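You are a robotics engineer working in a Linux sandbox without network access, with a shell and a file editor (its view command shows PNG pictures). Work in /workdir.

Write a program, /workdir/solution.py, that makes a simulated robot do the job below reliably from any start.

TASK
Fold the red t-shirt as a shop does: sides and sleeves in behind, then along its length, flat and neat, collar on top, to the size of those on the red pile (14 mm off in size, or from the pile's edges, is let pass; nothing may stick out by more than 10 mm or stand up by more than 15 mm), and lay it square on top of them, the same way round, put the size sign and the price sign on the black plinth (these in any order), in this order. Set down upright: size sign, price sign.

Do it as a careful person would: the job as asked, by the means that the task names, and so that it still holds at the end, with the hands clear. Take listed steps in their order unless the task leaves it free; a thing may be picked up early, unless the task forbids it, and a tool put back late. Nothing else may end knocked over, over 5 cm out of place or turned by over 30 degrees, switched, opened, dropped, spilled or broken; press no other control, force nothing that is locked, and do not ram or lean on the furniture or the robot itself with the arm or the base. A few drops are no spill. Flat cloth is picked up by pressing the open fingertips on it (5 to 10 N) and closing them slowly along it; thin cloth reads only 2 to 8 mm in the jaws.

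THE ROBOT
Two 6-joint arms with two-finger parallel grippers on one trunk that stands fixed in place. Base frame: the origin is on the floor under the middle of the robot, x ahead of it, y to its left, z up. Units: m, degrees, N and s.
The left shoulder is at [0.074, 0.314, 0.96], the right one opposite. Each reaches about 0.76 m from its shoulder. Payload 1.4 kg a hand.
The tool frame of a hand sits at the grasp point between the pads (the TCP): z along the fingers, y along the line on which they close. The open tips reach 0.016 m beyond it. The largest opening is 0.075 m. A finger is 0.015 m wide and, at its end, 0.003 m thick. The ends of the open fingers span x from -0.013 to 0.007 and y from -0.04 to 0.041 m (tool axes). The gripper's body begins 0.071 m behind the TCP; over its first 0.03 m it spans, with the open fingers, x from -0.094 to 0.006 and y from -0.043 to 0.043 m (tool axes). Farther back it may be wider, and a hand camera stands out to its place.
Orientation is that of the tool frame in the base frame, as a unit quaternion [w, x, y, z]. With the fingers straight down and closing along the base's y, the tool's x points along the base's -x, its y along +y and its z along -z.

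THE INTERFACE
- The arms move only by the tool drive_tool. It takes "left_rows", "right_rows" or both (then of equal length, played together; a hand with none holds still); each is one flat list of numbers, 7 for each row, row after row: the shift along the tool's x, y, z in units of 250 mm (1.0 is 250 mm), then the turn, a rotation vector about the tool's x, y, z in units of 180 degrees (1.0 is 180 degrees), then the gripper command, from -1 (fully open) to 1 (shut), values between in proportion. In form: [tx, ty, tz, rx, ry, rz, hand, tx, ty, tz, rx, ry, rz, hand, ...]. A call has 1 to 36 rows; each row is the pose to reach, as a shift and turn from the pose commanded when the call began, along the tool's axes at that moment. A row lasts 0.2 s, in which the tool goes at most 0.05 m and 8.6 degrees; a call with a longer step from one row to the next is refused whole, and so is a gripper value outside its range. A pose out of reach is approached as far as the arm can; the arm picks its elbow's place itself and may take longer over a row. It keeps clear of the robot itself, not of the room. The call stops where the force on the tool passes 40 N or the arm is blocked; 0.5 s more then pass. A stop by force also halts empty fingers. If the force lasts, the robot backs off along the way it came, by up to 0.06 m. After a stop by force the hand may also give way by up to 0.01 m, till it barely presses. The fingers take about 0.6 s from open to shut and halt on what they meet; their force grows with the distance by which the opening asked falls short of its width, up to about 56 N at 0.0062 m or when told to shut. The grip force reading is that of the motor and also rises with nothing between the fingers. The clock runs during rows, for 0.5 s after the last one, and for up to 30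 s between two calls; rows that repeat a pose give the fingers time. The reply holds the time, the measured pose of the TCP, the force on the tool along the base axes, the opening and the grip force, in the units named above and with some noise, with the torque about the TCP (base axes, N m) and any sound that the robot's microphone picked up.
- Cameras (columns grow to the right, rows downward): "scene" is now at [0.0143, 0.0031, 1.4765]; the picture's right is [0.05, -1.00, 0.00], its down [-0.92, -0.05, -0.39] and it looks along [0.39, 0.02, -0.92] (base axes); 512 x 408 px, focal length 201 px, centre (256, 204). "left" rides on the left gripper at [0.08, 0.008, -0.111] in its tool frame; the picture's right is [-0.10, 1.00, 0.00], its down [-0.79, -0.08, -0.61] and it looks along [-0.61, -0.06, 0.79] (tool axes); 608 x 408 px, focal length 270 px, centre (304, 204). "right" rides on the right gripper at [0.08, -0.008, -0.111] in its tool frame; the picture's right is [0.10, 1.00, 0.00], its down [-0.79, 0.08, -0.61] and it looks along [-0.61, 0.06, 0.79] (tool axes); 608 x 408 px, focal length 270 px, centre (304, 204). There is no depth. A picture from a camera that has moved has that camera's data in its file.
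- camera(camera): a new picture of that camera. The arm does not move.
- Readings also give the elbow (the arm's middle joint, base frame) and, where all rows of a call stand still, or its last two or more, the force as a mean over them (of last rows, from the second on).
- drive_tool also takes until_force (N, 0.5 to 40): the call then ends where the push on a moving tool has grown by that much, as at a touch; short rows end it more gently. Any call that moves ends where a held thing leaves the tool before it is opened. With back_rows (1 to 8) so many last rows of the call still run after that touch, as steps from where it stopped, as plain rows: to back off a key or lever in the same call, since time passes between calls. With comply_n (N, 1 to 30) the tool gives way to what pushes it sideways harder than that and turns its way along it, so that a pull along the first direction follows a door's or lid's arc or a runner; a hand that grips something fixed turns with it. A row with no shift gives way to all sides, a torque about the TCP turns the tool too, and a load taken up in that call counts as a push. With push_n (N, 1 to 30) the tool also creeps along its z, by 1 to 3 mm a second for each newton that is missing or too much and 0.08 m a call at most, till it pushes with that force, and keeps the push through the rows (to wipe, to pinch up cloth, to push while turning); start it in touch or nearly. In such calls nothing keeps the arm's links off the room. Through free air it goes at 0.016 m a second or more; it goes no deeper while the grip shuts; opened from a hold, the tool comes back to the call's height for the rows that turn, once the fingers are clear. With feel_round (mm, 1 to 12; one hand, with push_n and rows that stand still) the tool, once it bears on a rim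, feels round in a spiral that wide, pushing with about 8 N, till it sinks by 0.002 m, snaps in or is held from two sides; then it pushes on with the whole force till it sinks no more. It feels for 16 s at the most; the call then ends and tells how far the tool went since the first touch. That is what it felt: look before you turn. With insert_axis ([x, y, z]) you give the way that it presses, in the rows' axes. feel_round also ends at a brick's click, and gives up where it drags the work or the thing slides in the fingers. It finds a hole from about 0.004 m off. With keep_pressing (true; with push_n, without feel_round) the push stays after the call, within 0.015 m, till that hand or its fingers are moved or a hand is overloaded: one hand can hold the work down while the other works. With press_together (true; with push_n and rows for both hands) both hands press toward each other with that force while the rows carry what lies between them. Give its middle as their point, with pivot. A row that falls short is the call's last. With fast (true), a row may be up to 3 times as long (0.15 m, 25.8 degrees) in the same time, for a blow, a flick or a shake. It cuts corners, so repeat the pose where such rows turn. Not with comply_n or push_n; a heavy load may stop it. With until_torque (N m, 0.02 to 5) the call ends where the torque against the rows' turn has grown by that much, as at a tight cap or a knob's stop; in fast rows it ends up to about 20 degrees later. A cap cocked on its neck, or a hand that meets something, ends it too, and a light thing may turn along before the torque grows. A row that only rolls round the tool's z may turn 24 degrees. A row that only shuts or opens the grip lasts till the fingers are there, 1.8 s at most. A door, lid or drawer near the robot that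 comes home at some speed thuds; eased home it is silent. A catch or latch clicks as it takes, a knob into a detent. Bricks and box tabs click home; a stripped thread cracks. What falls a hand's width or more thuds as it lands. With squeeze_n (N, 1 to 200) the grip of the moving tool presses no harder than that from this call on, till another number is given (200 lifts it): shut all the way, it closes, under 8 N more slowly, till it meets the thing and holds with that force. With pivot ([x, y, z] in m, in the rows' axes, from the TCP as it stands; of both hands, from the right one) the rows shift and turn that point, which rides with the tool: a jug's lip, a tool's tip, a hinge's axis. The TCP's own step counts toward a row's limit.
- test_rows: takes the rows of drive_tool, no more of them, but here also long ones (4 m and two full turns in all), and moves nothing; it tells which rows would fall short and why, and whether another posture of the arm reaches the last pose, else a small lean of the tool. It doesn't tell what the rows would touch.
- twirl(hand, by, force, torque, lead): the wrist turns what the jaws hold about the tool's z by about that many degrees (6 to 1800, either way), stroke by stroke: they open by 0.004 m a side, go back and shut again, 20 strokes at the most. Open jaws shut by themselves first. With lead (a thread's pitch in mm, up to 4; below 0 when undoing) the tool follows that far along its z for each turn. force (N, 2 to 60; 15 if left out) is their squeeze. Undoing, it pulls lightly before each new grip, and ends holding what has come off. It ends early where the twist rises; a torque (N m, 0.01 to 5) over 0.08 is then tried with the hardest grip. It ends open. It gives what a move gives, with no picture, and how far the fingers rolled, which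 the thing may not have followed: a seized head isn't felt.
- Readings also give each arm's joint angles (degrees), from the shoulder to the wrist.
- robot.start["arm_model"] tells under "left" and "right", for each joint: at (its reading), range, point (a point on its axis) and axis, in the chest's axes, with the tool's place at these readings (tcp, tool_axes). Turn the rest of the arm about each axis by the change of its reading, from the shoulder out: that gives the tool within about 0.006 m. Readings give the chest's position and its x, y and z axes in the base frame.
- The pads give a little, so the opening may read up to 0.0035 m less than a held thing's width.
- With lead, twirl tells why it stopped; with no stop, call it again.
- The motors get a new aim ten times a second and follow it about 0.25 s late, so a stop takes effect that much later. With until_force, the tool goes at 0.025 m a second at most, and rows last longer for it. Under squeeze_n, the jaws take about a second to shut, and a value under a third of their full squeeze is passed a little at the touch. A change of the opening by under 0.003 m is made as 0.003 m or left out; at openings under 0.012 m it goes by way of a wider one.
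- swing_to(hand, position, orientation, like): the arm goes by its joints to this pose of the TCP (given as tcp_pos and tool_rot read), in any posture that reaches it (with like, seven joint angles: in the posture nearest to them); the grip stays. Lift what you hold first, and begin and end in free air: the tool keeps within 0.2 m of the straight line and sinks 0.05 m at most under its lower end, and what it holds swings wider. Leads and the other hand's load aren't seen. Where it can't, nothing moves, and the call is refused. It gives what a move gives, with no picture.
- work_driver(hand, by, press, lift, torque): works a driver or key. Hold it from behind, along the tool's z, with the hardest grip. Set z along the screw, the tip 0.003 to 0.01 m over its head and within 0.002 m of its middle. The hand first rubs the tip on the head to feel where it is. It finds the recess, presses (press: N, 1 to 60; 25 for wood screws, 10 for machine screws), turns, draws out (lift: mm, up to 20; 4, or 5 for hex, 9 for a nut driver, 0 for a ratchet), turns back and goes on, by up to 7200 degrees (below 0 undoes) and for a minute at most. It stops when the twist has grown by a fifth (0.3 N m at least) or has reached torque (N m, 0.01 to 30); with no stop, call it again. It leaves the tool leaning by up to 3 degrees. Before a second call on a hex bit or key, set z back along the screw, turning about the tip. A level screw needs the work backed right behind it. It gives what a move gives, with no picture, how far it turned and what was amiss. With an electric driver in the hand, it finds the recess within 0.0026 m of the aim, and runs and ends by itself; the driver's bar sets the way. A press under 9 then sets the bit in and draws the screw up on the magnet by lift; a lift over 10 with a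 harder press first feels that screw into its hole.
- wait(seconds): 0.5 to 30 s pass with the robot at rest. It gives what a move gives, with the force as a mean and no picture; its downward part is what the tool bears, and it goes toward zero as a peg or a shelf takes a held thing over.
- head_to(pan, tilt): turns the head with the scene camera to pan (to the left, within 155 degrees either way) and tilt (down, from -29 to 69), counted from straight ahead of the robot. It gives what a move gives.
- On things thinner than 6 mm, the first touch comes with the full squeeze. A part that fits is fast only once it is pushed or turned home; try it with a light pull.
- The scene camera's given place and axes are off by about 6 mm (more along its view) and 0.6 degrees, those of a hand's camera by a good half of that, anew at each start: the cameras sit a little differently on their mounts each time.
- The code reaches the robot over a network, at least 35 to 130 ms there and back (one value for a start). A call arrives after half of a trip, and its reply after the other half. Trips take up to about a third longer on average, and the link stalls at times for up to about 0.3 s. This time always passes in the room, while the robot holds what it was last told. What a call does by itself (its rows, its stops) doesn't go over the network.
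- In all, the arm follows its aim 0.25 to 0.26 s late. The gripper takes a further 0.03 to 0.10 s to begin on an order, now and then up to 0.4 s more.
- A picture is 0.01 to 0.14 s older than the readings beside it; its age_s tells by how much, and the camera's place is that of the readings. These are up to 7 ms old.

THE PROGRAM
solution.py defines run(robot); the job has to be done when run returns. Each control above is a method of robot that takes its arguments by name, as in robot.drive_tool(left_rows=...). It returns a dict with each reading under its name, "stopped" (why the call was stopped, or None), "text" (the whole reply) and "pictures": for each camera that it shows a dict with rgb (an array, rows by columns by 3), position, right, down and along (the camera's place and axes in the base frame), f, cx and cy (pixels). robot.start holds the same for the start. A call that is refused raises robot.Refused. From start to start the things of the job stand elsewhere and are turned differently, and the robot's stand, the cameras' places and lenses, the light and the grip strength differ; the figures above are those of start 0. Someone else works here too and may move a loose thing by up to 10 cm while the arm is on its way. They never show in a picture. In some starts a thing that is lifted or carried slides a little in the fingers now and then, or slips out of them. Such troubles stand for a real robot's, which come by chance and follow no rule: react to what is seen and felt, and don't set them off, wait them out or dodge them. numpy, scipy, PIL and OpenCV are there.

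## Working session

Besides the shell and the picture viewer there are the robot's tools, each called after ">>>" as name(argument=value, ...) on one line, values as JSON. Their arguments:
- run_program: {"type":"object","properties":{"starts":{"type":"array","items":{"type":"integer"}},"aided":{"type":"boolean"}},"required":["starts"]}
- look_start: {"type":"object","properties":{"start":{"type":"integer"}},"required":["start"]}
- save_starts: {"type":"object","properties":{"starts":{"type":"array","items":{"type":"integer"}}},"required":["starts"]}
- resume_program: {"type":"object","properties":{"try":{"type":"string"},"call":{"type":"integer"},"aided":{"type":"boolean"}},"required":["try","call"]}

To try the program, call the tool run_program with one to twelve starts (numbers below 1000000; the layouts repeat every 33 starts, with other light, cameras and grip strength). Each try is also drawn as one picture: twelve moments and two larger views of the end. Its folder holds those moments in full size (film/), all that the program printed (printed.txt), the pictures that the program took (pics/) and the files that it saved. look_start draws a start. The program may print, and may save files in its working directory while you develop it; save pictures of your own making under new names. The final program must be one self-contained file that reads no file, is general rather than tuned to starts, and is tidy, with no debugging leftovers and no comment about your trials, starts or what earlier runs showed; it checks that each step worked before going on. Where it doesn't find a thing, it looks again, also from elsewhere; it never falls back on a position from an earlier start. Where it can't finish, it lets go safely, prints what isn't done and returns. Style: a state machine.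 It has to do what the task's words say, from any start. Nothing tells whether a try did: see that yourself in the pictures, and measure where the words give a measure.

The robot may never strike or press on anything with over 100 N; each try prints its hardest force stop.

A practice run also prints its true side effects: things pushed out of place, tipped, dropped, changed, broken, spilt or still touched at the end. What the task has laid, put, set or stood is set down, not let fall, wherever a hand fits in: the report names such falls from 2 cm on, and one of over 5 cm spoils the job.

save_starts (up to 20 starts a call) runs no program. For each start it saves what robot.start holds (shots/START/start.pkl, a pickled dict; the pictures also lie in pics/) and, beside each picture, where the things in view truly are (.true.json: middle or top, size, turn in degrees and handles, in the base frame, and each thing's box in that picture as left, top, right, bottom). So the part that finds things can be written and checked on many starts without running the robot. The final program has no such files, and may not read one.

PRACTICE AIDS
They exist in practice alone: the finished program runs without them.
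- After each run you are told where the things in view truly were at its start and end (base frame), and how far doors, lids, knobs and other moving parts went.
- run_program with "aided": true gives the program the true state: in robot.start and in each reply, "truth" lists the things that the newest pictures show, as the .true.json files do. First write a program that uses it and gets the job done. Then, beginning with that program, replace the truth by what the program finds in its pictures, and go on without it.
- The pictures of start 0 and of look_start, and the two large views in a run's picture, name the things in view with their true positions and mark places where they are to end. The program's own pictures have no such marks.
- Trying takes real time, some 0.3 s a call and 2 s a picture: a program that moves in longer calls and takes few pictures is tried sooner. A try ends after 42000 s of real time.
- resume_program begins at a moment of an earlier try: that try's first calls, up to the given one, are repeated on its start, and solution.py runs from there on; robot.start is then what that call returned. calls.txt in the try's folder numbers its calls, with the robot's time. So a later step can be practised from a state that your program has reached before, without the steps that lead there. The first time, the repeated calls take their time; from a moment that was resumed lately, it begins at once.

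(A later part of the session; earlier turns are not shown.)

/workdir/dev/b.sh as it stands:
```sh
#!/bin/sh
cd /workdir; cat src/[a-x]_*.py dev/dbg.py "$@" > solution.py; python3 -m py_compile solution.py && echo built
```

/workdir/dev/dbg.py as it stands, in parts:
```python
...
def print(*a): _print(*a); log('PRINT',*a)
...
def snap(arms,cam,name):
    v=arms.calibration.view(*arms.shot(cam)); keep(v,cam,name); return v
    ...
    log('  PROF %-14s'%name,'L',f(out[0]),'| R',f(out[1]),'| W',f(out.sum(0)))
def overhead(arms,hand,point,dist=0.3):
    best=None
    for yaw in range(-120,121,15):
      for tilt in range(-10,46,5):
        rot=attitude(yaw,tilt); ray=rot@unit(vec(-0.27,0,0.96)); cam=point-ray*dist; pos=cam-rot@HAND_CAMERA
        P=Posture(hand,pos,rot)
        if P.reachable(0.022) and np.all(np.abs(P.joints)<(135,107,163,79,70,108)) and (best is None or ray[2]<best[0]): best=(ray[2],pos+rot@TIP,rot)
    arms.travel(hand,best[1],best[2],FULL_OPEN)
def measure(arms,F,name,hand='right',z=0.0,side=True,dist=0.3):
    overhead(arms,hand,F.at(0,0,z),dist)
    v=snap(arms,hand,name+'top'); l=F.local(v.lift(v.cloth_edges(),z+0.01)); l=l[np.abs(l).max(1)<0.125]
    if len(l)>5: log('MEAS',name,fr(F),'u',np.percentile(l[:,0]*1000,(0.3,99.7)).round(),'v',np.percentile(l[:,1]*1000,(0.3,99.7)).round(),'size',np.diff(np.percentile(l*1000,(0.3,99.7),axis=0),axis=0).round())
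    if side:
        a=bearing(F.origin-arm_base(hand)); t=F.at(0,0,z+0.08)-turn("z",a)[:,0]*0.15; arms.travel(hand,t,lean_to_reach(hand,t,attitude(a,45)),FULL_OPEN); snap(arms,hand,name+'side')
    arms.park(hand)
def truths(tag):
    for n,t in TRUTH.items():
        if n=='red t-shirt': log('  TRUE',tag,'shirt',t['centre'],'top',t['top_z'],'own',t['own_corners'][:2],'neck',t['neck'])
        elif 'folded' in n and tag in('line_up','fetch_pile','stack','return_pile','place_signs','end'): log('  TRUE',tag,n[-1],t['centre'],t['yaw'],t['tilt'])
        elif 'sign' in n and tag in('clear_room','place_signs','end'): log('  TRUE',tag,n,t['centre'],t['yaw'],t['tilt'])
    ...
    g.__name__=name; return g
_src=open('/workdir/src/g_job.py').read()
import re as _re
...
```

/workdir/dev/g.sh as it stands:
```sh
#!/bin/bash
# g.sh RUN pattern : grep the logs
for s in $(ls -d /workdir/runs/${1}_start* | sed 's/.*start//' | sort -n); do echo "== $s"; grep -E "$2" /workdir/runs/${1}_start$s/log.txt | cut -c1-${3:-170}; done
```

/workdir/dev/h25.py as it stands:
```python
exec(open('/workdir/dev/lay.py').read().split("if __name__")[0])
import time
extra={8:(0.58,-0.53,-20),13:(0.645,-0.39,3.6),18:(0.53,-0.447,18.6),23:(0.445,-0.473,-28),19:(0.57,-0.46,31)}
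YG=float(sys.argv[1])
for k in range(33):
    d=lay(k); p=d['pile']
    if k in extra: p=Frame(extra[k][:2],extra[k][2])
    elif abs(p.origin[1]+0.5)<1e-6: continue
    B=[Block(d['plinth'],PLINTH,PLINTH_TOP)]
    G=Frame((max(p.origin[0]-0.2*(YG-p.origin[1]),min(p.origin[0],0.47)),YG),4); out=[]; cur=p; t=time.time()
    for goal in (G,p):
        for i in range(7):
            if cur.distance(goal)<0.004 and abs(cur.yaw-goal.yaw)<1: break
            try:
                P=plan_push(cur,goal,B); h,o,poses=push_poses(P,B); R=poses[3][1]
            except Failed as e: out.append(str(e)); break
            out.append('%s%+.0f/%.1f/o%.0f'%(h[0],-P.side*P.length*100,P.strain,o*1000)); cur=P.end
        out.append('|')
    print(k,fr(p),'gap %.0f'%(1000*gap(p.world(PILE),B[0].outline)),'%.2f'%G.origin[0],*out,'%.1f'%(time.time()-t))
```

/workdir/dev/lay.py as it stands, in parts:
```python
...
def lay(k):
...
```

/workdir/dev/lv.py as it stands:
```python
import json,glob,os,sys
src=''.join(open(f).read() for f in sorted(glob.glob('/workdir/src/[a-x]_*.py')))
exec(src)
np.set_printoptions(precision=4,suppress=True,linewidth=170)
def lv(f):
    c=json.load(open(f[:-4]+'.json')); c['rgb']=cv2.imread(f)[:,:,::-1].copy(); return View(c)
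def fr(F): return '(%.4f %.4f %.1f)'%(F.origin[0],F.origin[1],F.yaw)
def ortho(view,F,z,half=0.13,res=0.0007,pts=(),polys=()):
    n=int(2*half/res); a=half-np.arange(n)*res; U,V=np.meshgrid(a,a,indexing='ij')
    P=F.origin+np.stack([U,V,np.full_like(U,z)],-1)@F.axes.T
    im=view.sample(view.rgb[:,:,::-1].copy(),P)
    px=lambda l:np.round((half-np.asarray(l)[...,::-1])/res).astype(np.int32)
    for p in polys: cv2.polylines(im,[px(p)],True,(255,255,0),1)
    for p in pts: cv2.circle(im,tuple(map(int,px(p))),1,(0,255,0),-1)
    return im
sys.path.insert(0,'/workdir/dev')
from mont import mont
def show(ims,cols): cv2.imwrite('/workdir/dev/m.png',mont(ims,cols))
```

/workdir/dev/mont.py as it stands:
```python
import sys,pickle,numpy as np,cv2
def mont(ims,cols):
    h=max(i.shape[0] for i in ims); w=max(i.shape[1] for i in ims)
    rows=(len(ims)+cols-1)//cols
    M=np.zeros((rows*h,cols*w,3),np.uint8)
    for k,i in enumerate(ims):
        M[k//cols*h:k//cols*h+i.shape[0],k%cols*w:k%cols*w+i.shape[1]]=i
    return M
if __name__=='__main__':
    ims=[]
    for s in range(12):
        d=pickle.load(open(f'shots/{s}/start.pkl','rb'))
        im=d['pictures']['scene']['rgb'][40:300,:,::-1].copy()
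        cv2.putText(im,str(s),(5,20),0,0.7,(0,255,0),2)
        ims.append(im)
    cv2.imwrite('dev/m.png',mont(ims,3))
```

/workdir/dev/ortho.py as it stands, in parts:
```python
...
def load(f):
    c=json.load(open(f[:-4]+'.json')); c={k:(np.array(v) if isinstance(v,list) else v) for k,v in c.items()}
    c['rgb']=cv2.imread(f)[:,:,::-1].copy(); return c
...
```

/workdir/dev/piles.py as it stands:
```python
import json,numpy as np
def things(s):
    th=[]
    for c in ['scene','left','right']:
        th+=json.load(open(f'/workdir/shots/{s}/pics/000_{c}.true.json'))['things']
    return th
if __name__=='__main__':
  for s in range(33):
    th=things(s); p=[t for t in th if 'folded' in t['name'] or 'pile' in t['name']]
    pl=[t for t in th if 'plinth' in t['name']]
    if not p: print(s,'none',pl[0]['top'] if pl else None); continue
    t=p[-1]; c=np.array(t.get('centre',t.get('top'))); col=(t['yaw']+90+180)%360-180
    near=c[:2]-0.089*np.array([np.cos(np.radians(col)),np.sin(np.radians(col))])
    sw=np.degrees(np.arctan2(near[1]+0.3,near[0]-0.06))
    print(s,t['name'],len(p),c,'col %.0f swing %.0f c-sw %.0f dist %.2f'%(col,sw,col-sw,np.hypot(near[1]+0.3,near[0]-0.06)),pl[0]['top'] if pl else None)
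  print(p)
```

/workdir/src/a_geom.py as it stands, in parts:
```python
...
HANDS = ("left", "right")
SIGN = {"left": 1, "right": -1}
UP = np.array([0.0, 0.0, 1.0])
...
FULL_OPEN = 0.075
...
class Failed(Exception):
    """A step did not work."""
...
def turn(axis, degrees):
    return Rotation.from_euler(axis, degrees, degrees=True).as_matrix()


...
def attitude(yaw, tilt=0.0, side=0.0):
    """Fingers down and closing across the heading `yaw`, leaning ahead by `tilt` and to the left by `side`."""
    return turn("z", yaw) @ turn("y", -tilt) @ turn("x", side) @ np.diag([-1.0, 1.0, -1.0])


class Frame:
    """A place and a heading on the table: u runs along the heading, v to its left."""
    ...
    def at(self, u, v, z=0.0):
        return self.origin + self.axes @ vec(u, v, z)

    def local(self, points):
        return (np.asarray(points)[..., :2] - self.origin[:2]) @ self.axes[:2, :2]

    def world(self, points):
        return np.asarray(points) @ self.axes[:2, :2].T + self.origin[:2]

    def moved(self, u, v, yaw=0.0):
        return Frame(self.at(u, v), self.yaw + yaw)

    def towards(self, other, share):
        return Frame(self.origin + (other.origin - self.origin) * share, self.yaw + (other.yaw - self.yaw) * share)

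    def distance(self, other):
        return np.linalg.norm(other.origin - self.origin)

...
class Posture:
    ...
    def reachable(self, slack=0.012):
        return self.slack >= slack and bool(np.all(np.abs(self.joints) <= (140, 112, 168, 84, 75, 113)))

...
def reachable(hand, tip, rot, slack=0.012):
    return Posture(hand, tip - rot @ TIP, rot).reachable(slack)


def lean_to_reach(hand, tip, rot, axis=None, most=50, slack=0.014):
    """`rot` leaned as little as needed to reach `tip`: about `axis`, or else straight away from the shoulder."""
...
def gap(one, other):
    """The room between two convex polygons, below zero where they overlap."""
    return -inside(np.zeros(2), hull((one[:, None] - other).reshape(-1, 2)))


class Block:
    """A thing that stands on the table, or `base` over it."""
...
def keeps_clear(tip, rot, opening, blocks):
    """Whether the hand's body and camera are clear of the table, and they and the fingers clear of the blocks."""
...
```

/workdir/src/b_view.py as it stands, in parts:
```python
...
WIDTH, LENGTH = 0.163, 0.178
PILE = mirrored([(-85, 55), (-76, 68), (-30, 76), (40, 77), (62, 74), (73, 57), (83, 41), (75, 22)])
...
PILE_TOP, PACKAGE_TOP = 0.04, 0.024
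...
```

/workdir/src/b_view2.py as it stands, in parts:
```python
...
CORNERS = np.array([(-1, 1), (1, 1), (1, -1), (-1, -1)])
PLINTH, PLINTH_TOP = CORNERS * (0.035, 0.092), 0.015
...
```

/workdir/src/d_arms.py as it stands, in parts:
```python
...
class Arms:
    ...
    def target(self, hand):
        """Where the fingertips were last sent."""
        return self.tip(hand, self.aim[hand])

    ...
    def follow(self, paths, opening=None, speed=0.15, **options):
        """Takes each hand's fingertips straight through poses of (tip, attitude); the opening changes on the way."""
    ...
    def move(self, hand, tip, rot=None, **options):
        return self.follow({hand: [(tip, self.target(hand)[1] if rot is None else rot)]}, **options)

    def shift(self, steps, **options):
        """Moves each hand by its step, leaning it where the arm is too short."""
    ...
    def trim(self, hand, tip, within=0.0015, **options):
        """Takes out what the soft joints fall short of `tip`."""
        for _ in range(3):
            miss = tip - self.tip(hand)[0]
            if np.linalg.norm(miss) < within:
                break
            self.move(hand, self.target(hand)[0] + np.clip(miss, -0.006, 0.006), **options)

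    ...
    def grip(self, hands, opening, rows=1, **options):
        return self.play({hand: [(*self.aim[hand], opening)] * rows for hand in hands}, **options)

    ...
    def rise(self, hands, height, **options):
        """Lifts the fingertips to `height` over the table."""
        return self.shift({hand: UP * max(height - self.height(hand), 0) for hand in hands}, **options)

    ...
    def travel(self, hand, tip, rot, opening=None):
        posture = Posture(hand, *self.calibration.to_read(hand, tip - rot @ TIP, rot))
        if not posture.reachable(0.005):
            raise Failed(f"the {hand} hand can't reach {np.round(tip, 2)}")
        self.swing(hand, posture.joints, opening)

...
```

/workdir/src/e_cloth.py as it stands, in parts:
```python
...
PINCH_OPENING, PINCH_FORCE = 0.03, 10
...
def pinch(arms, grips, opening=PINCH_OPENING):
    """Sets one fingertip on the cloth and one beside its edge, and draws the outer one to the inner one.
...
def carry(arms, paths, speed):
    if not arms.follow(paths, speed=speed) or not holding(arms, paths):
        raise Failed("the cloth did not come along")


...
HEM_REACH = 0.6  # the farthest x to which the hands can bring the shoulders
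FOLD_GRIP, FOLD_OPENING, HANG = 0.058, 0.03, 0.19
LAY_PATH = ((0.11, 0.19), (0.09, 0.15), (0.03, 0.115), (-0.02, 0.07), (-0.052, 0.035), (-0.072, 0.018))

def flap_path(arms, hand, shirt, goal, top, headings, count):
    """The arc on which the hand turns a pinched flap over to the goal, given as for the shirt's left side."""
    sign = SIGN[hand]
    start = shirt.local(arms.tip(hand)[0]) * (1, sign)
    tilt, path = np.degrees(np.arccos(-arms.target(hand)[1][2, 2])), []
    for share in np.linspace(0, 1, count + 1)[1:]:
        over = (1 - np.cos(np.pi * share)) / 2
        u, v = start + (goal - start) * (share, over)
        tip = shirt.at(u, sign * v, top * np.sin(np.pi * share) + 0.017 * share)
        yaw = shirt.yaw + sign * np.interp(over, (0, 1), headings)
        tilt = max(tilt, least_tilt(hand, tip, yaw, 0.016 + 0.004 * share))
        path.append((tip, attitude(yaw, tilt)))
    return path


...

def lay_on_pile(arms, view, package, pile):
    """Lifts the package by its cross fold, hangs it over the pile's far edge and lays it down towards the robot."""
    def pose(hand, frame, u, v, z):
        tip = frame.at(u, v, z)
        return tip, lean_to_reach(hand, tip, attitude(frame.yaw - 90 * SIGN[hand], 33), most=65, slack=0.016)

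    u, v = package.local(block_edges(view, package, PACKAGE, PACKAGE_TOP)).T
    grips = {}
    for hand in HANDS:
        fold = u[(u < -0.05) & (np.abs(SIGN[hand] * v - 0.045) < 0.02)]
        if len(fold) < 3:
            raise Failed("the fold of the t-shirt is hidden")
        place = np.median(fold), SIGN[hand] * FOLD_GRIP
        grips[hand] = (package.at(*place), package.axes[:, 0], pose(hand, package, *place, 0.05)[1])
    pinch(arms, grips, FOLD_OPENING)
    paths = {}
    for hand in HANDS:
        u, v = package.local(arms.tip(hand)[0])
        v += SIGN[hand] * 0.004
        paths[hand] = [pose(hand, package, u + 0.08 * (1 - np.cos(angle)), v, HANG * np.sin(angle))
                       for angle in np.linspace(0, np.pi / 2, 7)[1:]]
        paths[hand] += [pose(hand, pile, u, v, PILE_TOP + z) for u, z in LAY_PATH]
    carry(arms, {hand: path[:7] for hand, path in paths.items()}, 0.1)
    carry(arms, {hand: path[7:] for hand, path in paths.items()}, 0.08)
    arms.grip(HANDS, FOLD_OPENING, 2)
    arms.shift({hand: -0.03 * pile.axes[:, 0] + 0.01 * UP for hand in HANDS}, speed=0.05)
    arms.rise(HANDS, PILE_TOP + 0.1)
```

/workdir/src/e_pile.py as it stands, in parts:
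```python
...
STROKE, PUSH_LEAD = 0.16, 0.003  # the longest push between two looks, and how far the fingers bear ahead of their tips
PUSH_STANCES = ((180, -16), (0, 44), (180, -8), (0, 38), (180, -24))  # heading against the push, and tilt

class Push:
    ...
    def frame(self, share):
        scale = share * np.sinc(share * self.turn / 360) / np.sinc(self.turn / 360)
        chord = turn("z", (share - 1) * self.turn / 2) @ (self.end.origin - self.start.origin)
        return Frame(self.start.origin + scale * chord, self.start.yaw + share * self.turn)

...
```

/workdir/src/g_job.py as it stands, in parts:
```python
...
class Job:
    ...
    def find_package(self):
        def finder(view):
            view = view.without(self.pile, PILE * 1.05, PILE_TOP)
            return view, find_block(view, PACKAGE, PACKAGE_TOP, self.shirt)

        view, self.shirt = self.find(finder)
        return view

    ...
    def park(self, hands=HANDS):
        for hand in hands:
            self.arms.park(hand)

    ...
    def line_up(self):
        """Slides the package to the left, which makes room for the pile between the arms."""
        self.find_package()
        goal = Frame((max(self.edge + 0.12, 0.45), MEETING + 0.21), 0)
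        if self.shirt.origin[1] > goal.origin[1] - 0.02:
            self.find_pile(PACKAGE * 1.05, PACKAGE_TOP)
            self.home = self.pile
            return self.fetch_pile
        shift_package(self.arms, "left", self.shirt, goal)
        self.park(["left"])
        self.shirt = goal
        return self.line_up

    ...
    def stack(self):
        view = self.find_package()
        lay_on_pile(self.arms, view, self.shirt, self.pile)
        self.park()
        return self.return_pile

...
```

View /workdir/dev/m.png

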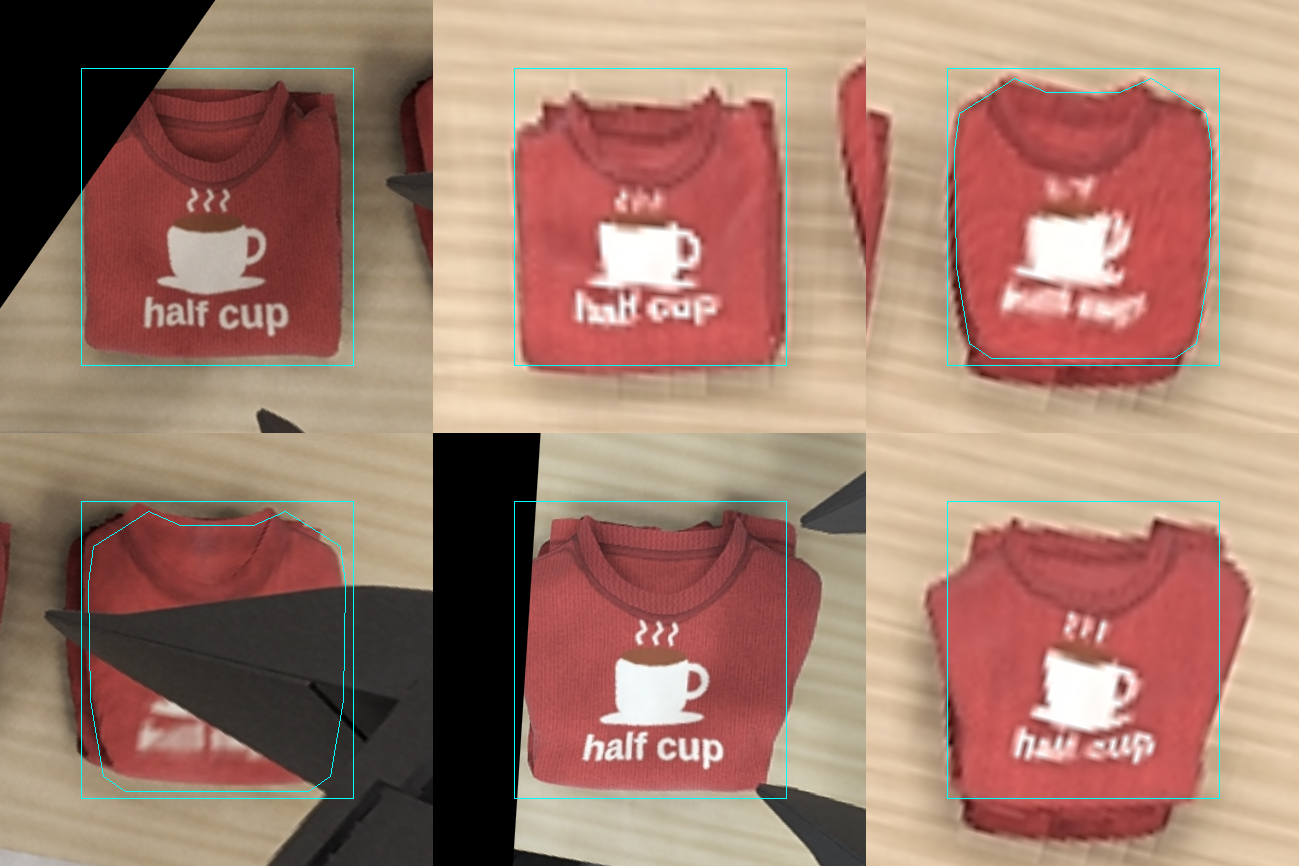

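```bash
cd /workdir; python3 - <<'E'
p='src/e_cloth.py'; s=open(p).read()
a=s.index('FOLD_GRIP, FOLD_OPENING'); b=s.index('\n\ndef flap_path')
s=s[:a]+'''LAY_GRIP, LAY_OPENING, HANG = (0.05, 0.056), 0.036, 0.18
LAY_PATH = ((-0.16, 0.18), (-0.15, 0.15), (-0.105, 0.115), (-0.055, 0.07), (-0.02, 0.035), (0, 0.018))
'''+s[b:]
s=s[:s.index('def lay_on_pile')]+'''def lay_on_pile(arms, package, pile):
    """Lifts the package by shoulders and hem, hangs it over the pile's near edge and lays it down from there."""
    def pose(hand, frame, u, v, z):
        tip = frame.at(u, SIGN[hand] * v, z)
        return tip, lean_to_reach(hand, tip, attitude(frame.yaw - 90 * SIGN[hand], 33), most=65, slack=0.016)

    u, v = LAY_GRIP
    pinch(arms, {hand: (package.at(u + LAY_OPENING - 0.004, SIGN[hand] * v), -package.axes[:, 0],
                        pose(hand, package, u + 0.02, v, 0.05)[1]) for hand in HANDS}, LAY_OPENING)
    paths = {}
    for hand in HANDS:
        u = package.local(arms.tip(hand)[0])[0]
        paths[hand] = [pose(hand, package, u - 0.11 * (1 - np.cos(angle)), v + 0.002, HANG * np.sin(angle))
                       for angle in np.linspace(0, np.pi / 2, 7)[1:]]
        paths[hand] += [pose(hand, pile, u + 0.005 + back, v + 0.002, PILE_TOP + z) for back, z in LAY_PATH]
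    carry(arms, {hand: path[:7] for hand, path in paths.items()}, 0.1)
    carry(arms, {hand: path[7:] for hand, path in paths.items()}, 0.08)
    arms.grip(HANDS, PINCH_OPENING, 2)
    arms.shift({hand: 0.03 * pile.axes[:, 0] + 0.006 * UP for hand in HANDS}, speed=0.05)
    arms.rise(HANDS, PILE_TOP + 0.1)
'''
open(p,'w').write(s)
p='src/g_job.py'; s=open(p).read()
s=s.replace('''        view = self.find_package()
        lay_on_pile(self.arms, view, self.shirt, self.pile)''','''        self.find_package()
        lay_on_pile(self.arms, self.shirt, self.pile)''')
open(p,'w').write(s)
p='src/e_pile.py'; s=open(p).read()
s=s.replace('((180, -16), (0, 44), (180, -8), (0, 38), (180, -24))','((180, -13), (180, -20), (0, 47))')
open(p,'w').write(s)
E
cat > dev/e25.py <<'E'
def setup(job):
    def fin(j):
        if not getattr(j,'judged',0): j.judged=1; snap(j.arms,'scene','final'); measure(j.arms,j.pile,'final',z=0.045); truths('end')
    BEFORE['return_pile']=fin
    STOP[0]='return_pile'
    c=carry
    def carry2(arms,paths,speed):
        snap(arms,'right','carry'); c(arms,paths,speed)
    globals()['carry']=carry2
E
sed -i 's/cam=point-ray\*dist; pos/cam=point-ray*dist; pos/; s/vec(-0.27,0,0.96)/vec(-0.42,0,0.9)/; s/dist=0.3)/dist=0.33)/g' dev/dbg.py; dev/b.sh dev/e25.py; grep -n ' 396.0 s' runs/047_start2021/calls.txt; python3 dev/h25.py -0.07 | grep hand
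```

```text
built
205:205 396.0 s drive_tool
8 (0.5800 -0.5300 -20.0) gap 27 0.49 no hand can reach the side of the pile | | 0.1
13 (0.6450 -0.3900 3.6) gap 97 0.58 no hand can reach the side of the pile | | 0.1
18 (0.5300 -0.4470 18.6) gap 22 0.47 no hand can reach the side of the pile | | 0.3
19 (0.5700 -0.4600 31.0) gap 9 0.49 no hand can reach the side of the pile | | 1.3
```

>>> resume_program(try="047_start2021", call=205, aided=true)

```text
start 2021: the program ran to its end; ended at 459 s after 24 calls; force stops 0; side effects: tee pile was pushed out of place; picture: runs/048_start2021/film.png
truly, at the start (base frame, m): red t-shirt middle [0.545, -0.064, 0.742], its own corners (two of the hem, then the upper outer ends) [[0.355, -0.188, 0.742], [0.371, 0.08, 0.745], [0.644, 0.139, 0.743], [0.62, -0.278, 0.743]], the middle of its top edge [0.705, -0.074, 0.742], 100% lying open; size sign middle [0.438, 0.274, 0.761], turned -99.0 degrees; black plinth top [0.415, -0.44, 0.755], turned -90.0 degrees; price sign middle [0.478, 0.122, 0.761], turned 170.0 degrees
truly, at the end (base frame, m): red t-shirt middle [0.482, -0.063, 0.792], its own corners (two of the hem, then the upper outer ends) [[0.563, -0.041, 0.795], [0.568, -0.079, 0.79], [0.491, -0.021, 0.797], [0.484, -0.076, 0.792]], the middle of its top edge [0.561, -0.049, 0.793], 28% lying open; size sign middle [0.393, 0.319, 0.761], turned -94.0 degrees; black plinth top [0.415, -0.44, 0.755], turned -90.0 degrees; price sign middle [0.519, 0.306, 0.761], turned -179.0 degrees
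```

```bash
cd /workdir; dev/g.sh 048 'STATE|PUSH|TRUE|MEAS|package|PRINT|CRASH|#2(1[0-9]|2[01]) ' 140 | cut -c1-150; cat > dev/h27.py <<'E'
exec(open('/workdir/dev/lv.py').read())
ims=[]; box=CORNERS*(0.089,0.0815)
for d in sorted(glob.glob('runs/%s_start*/'%sys.argv[1])):
    S=[s for s in json.load(open(d+'states.json')) if s['state']=='return_pile'][0]['job']['pile']['F']; pl=Frame(S[:2],S[2])
    g=lambda n:sorted(glob.glob(d+'v*_%s.png'%n))
    ims+=[cv2.imread(f) for f in g('carry_r')]+[cv2.imread(g('finalside_r')[0]),ortho(lv(g('finaltop_r')[0]),pl,0.06,res=0.00064,polys=[box]),ortho(lv(g('final_s')[0]),pl,0.06,res=0.00064,polys=[box])]
show(ims,3)
E
python3 dev/h27.py 048
```

```text
== 2021
STATE fetch_pile call 206 t 397.1 shirt (0.4632 0.1257 -0.8) pile (0.4700 -0.0700 4.0)
  TRUE fetch_pile shirt [0.464, 0.134, 0.752] top 0.774 own [[0.543, 0.141, 0.749], [0.544, 0.108, 0.749]] neck [0.544, 0.135, 0.751]
STATE stack call 207 t 397.1 shirt (0.4632 0.1257 -0.8) pile (0.4786 -0.0739 9.4)
  package (0.4632 0.1257 -0.6) want (0.4632 0.1257 -0.8) size [166. 162.]
  #210 t=410.4 r n=29 tip=[531.7  68.4  51.7] d=[ 1. -1.  2.] z=[ 0.08  0.6  -0.8 ] F=[8.5, 5.6, 0.2] w=36.3 gf=0.1 wall=202   
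  #211 t=411.6 l n=3 tip=[530.6 181.5   9. ] d=[-1.  0.  1.] z=[-0.01 -0.54 -0.84] F=[-0.7, -0.1, 1.2] w=35.7 gf=0.2 wall=212   
  #211 t=411.6 r n=3 tip=[531.4  67.5   9.4] d=[ 1. -2.  1.] z=[ 0.08  0.59 -0.8 ] F=[1.5, 0.9, 2.7] w=36.3 gf=0.0 wall=212   
  #212 t=412.6 l n=2 tip=[530.3 180.4   3.5] d=[-1. -1.  4.] z=[-0.01 -0.55 -0.84] F=[-4.5, 0.6, 7.0] w=35.8 gf=0.7 wall=228   
  #212 t=412.6 r n=2 tip=[532.   70.7   5.2] d=[1. 1. 6.] z=[ 0.08  0.6  -0.79] F=[-1.6, -2.1, 5.7] w=36.3 gf=0.1 wall=228   
  #213 t=413.4 l n=1 tip=[530.2 180.5   2.9] d=[-2. -0.  6.] z=[-0.01 -0.55 -0.83] F=[-5.7, 0.6, 9.0] w=35.8 gf=0.7 wall=240   
  #213 t=413.4 r n=1 tip=[532.6  73.4   4.1] d=[ 2.  4. 10.] z=[ 0.08  0.62 -0.78] F=[-0.6, 0.0, 7.6] w=36.3 gf=0.1 wall=240   
  #214 t=415.2 l n=6 tip=[521.9 177.9   3.1] d=[ 8. -3.  6.] z=[ 0.02 -0.57 -0.82] F=[5.8, 1.2, 7.3] w=3.4 gf=54.2 wall=268   
  #214 t=415.2 r n=6 tip=[524.2  75.5   3.2] d=[10.  6. 10.] z=[ 0.1   0.62 -0.78] F=[2.4, -0.1, 4.0] w=3.0 gf=19.9 wall=268   
  #216 t=421.3 l n=27 tip=[372. -33. 221.] d=[-2. -1.  1.] z=[ 0.08 -0.54 -0.84] F=[-2.3, 2.3, -3.3] w=3.2 gf=54.5 wall=328   
  #216 t=421.3 r n=27 tip=[ 395.8 -146.6  218.6] d=[-0. -0. -1.] z=[-0.09  0.54 -0.84] F=[-6.2, 0.5, -2.9] w=3.0 gf=19.7 wall=328   
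  #218 t=425.4 l n=17 tip=[530.5  -8.   59.2] d=[-1. -2.  1.] z=[ 0.09 -0.54 -0.84] F=[-8.4, 4.0, -0.5] w=3.2 gf=54.1 wall=388   
  #218 t=425.4 r n=17 tip=[ 553.7 -119.7   59.2] d=[0. 1. 1.] z=[-0.08  0.54 -0.84] F=[-12.3, -1.2, -0.1] w=3.0 gf=19.6 wall=388   
  #219 t=431.7 l n=2 tip=[529.7  -8.4  58.9] d=[-2. -2.  1.] z=[ 0.08 -0.54 -0.84] F=[-2.3, 0.4, 0.5] w=30.2 gf=0.1 wall=491   
  #219 t=431.7 r n=2 tip=[ 553.6 -120.2   58. ] d=[ 0.  0. -0.] z=[-0.08  0.54 -0.84] F=[2.5, 0.9, -0.5] w=30.1 gf=0.1 wall=491   
  #220 t=433.1 l n=4 tip=[559.6  -2.1  65.1] d=[-1. -1.  1.] z=[ 0.11 -0.55 -0.83] F=[-8.1, 2.8, -0.2] w=30.2 gf=0.1 wall=511   
  #220 t=433.1 r n=4 tip=[ 582.6 -116.3   63.4] d=[-1. -1. -1.] z=[ 0.01  0.57 -0.82] F=[-11.5, -1.8, -0.7] w=30.1 gf=0.0 wall=511   
  #221 t=434.4 l n=3 tip=[561.4  -0.2 138. ] d=[ 0.  1. -1.] z=[ 0.16 -0.58 -0.8 ] F=[0.5, -0.4, -1.7] w=30.2 gf=0.0 wall=515   
  #221 t=434.4 r n=3 tip=[ 584.  -117.1  138.3] d=[ 1. -2. -2.] z=[ 0.07  0.59 -0.8 ] F=[3.7, 0.6, -1.2] w=30.1 gf=0.2 wall=515   
  TRUE stack shirt [0.482, -0.063, 0.792] top 0.813 own [[0.563, -0.041, 0.795], [0.568, -0.079, 0.79]] neck [0.561, -0.049, 0.793]
  TRUE stack T [0.494, -0.068, 0.77] -81.0 0
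  TRUE stack B [0.494, -0.064, 0.75] -83.0 0
STATE return_pile call 223 t 446.8 shirt (0.4632 0.1257 -0.6) pile (0.4786 -0.0739 9.4)
MEAS final (0.4786 -0.0739 9.4) u [-102.   89.] v [-76.  84.] size [[191. 160.]]
  TRUE end shirt [0.482, -0.063, 0.792] top 0.813 own [[0.563, -0.041, 0.795], [0.568, -0.079, 0.79]] neck [0.561, -0.049, 0.793]
  TRUE end size sign [0.393, 0.319, 0.761] -94.0 0
  TRUE end price sign [0.519, 0.306, 0.761] -179.0 0
  TRUE end T [0.494, -0.068, 0.77] -81.0 0
  TRUE end B [0.494, -0.064, 0.75] -83.0 0
```

View /workdir/dev/m.png

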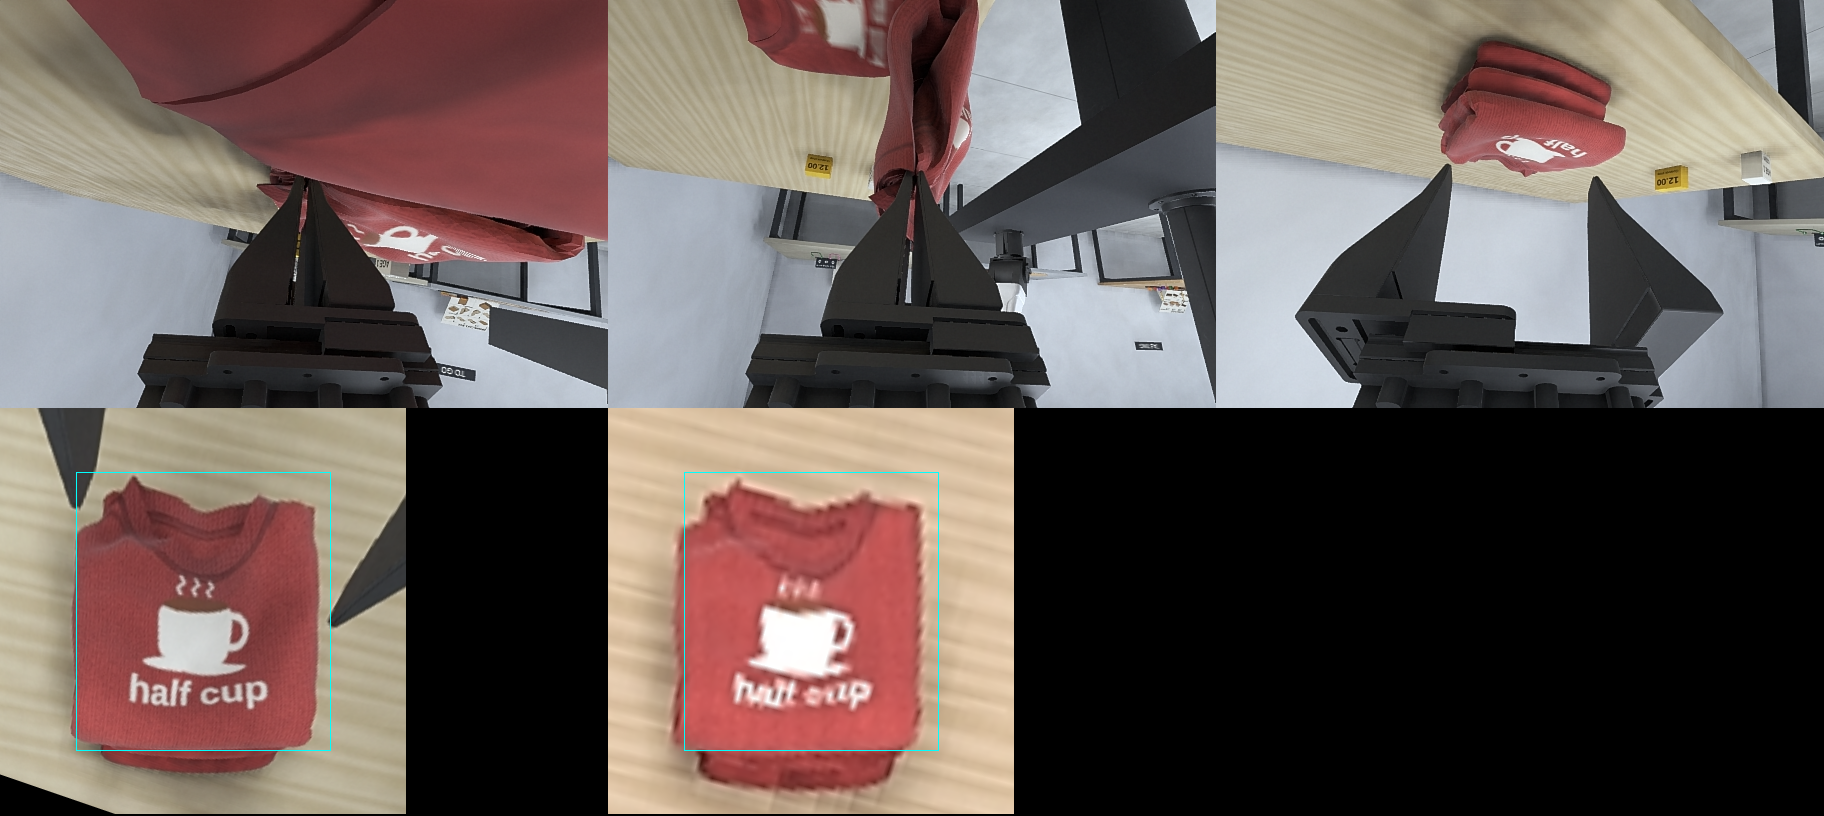

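```bash
cd /workdir; cat > src/e_pile.py <<'E'


# ---------------------------------------------------------------- sliding the pile

PILE_GYRATION = 0.072  # turning the pile by a radian is as hard as sliding it this far
MOST_SLANT, MOST_OFFSET = 20, 0.04  # of an easy push, against the normal and the middle of the side that it bears on
STROKE, PUSH_LEAD = 0.16, 0.003  # the longest push between two looks, and how far the fingers bear ahead of their tips
LEANING_STANCES = ((180, -13), (180, -20), (0, 47))  # heading against the push and tilt; these spare a shirt on top
ALL_STANCES = ((180, -7), (180, 0)) + LEANING_STANCES


class Push:
    """A push on the left or the right side of the lowest shirt, which takes the pile on an arc from start to end."""

    def __init__(self, start, end):
        self.start, self.end = start, end
        self.turn = end.yaw - start.yaw
        ahead, aside = 2 * start.towards(end, 0.5).local(end.origin) + 1e-9
        self.length, self.side = np.hypot(ahead, aside), -np.sign(aside)
        self.offset = (PILE_GYRATION**2 * np.radians(self.turn) + self.side * WIDTH / 2 * ahead) / aside
        strain = max(abs(np.degrees(np.arctan(ahead / aside))) / MOST_SLANT, abs(self.offset) / MOST_OFFSET)
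        self.cost = 0.02 + self.length * (1 + 0.3 * strain**2 + 10 * max(strain - 1, 0))

    def frame(self, share):
        scale = share * np.sinc(share * self.turn / 360) / np.sinc(self.turn / 360)
        chord = turn("z", (share - 1) * self.turn / 2) @ (self.end.origin - self.start.origin)
        return Frame(self.start.origin + scale * chord, self.start.yaw + share * self.turn)

    def frames(self):
        return [self.frame(share) for share in np.linspace(0, 1, int(self.length / 0.02) + 2)]

    def stroke(self, stances, blocks):
        """A hand, its opening and its poses, with both fingertips low on the side; None if no hand reaches."""
        offset, frames = np.clip(self.offset, -0.06, 0.06), self.frames()
        places = [(frames[0], 0.025, 0.06), (frames[0], 0.025, 0)] + [(frame, PUSH_LEAD, 0) for frame in frames]
        places += [(frames[-1], 0.025, 0), (frames[-1], 0.025, 0.06)]
        for lean, stance, hand in itertools.product(sorted(range(-44, 45, 4), key=abs), stances, HANDS[::-1]):
            slope, poses = np.sin(np.radians(abs(lean))), []
            opening = min(FULL_OPEN, 0.01 / max(slope, 0.01), 2 * (0.068 - abs(offset)))
            leaning = turn("z", -90 * self.side) @ turn("x", lean) @ attitude(*stance)
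            for frame, back, height in places:
                pose = (frame.at(offset, self.side * (WIDTH / 2 + back), 0.005 + slope * opening / 2 + height),
                        frame.axes @ leaning)
                if not (reachable(hand, *pose, 0.016) and keeps_clear(*pose, opening, blocks)):
                    break
                poses.append(pose)
            else:
                return hand, opening, poses
        return None


def plan_push(pile, goal, stances, blocks):
    """The next push and its stroke: straight to the goal, or the first of two that keep best clear of the blocks."""
    def clearance(frame):
        return min(gap(frame.world(PILE), block.outline) for block in blocks)

    plans = [[Push(pile, goal)]]
    for length, side, slant, offset in itertools.product((0.03, 0.05, 0.08, 0.12, 0.16, 0.22), (-1, 1),
                                                         np.radians(np.linspace(-1, 1, 5) * MOST_SLANT),
                                                         np.linspace(-0.06, 0.06, 13)):
        ahead, aside = length * np.sin(slant), -side * length * np.cos(slant)
        half = np.degrees(offset * aside - side * WIDTH / 2 * ahead) / PILE_GYRATION**2 / 2
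        if abs(half) < 20:
            via = pile.moved(0, 0, half).moved(ahead, aside, half)
            plans.append([Push(pile, via), Push(via, goal)])
    least, lowest, best = min(clearance(pile), clearance(goal), 0.015), np.inf, None
    for cost, plan in sorted(((sum(push.cost for push in plan), plan) for plan in plans), key=lambda pair: pair[0]):
        if cost > lowest:
            break
        cost += 20 * max(least - min(clearance(frame) for push in plan for frame in push.frames()), 0)
        push = Push(pile, plan[0].frame(1 / np.ceil(plan[0].length / STROKE)))
        stroke = cost < lowest and push.stroke(stances, blocks)
        if stroke:
            lowest, best = cost, (push, stroke)
    if not best:
        raise Failed("no hand can reach the side of the pile")
    return best


def push_pile(arms, hand, opening, poses):
    over, beside, *path, back, away = poses
    arms.travel(hand, *over, opening)
    arms.move(hand, beside[0] + 0.003 * UP, speed=0.08)
    arms.trim(hand, beside[0], 0.002)
    droop = (arms.target(hand)[0] - arms.tip(hand)[0]) * UP
    if not arms.follow({hand: [(tip + droop, rot) for tip, rot in path + path[-1:] * 2]}, speed=0.07):
        raise Failed("the hand was stopped while sliding the pile")
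    arms.follow({hand: [back, away]}, speed=0.1)
    arms.park(hand)
E
cat > dev/h25.py <<'E'
exec(open('/workdir/dev/lay.py').read().split("if __name__")[0])
import time
YG=float(sys.argv[1]); cases=[]
for d in sorted(glob.glob('runs/046_start*')):
    j=json.load(open(d+'/states.json'))[-1]['job']; F=lambda k:Frame(j[k]['F'][:2],j[k]['F'][2]); cases.append((d[-4:],F('pile'),F('plinth')))
for k in (6,8,9,10,13,19,22,25,28): d=lay(k); cases.append((k,d['pile'],d['plinth']))
for k,p,pl in cases:
    B=[Block(pl,PLINTH,PLINTH_TOP)]
    G=Frame((max(p.origin[0]-0.2*(YG-p.origin[1]),min(p.origin[0],0.47)),YG),4); out=[]; cur=p; t=time.time(); g=1
    for goal,st in ((G,ALL_STANCES),(p,LEANING_STANCES)):
        for i in range(7):
            if cur.distance(goal)<0.004 and abs(cur.yaw-goal.yaw)<1: break
            try: P,(h,o,poses)=plan_push(cur,goal,st,B)
            except Failed as e: out.append(str(e)); break
            out.append('%s%+.0f/%.0f/o%.0f'%(h[0],-P.side*P.length*100,P.offset*1000,o*1000)); cur=P.end; g=min([g]+[gap(f.world(PILE),B[0].outline) for f in P.frames()])
        out.append('|')
    print(k,'(%.2f %.2f %.0f)'%(*p.origin[:2],p.yaw),'gap %.0f %.0f'%(1000*gap(p.world(PILE),B[0].outline),g*1000),'%.2f'%G.origin[0],*out,'%.0fs'%(time.time()-t))
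E
python3 dev/h25.py -0.12
```

```text
2013 (0.57 -0.28 -14) gap 23 18 0.53 r+16/35/o67 | r-8/-20/o25 r-8/14/o19 | 0s
2017 (0.57 -0.27 10) gap 82 74 0.54 r+15/2/o48 | r-15/-10/o21 | 0s
2021 (0.55 -0.53 -19) gap 33 25 0.47 r+12/10/o17 r+12/10/o17 r+10/-2/o36 r+10/-2/o75 | r-8/-20/o48 r-12/8/o75 r-12/8/o75 r-12/8/o36 | 0s
2024 (0.57 -0.28 4) gap 79 56 0.54 r+8/11/o48 r+8/11/o75 | r-8/-11/o21 r-8/-11/o36 | 0s
2025 (0.45 -0.32 8) gap 24 24 0.45 r+10/-10/o75 r+10/-10/o75 | r-10/7/o48 r-10/7/o75 | 0s
2026 (0.63 -0.39 3) gap 101 74 0.57 r+14/11/o17 r+14/11/o36 | r-14/-11/o17 r-14/-11/o29 | 0s
2031 (0.51 -0.45 19) gap 19 16 0.47 r+5/-30/o29 r+14/-1/o72 r+14/-1/o75 | r-11/-10/o48 r-8/-20/o75 r-14/3/o75 | 1s
2032 (0.55 -0.46 34) gap 13 1000 0.48 no hand can reach the side of the pile | | 15s
2036 (0.45 -0.47 -28) gap 29 29 0.45 r+8/20/o75 r+14/6/o75 r+14/6/o75 | r-11/-0/o48 r-12/-3/o75 r-12/-3/o75 | 0s
2039 (0.44 -0.46 -33) gap 39 39 0.44 r+8/30/o75 r+14/2/o75 r+14/2/o75 | r-11/-0/o72 r-12/-4/o75 r-12/-4/o75 | 0s
2040 (0.52 -0.28 -17) gap 71 57 0.49 r+8/39/o58 r+8/39/o58 | r-8/-20/o36 r-8/14/o25 | 0s
2045 (0.50 -0.24 12) gap 53 47 0.48 r+12/-1/o75 | r-12/-11/o36 | 0s
6 (0.59 -0.40 6) gap 137 118 0.53 r+14/8/o21 r+14/8/o72 | r-14/-10/o21 r-14/-10/o72 | 0s
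8 (0.58 -0.53 -20) gap 23 21 0.50 r+12/10/o16 r+8/10/o16 r+12/8/o19 r+12/8/o75 | r-8/-20/o36 r-12/7/o75 r-12/7/o48 r-12/7/o25 | 1s
9 (0.57 -0.38 14) gap 61 55 0.51 r+13/-0/o25 r+13/-0/o75 | r-13/-7/o25 r-13/-7/o75 | 0s
10 (0.57 -0.40 -24) gap 111 111 0.52 r+8/30/o19 r+11/12/o21 r+11/12/o72 | r-16/-10/o25 r-13/18/o19 | 0s
13 (0.56 -0.50 0) gap 15 15 0.48 r+11/-20/o21 r+8/-0/o21 r+8/-0/o21 r+5/10/o36 r+8/-11/o72 | r-16/-40/o56 r-12/27/o75 r-12/27/o75 | 2s
19 (0.57 -0.46 31) gap 10 1000 0.50 no hand can reach the side of the pile | | 16s
22 (0.41 -0.48 -5) gap 17 17 0.41 r+12/3/o75 r+12/3/o75 r+12/3/o75 | r-12/2/o75 r-12/2/o75 r-12/2/o75 | 0s
25 (0.50 -0.39 27) gap 41 32 0.47 r+14/-20/o36 r+14/-20/o75 | r-14/5/o36 r-14/5/o75 | 0s
28 (0.60 -0.45 -5) gap 102 87 0.54 r+11/10/o21 r+11/14/o25 r+11/14/o72 | r-12/-10/o21 r-11/2/o72 r-11/2/o36 | 0s
```

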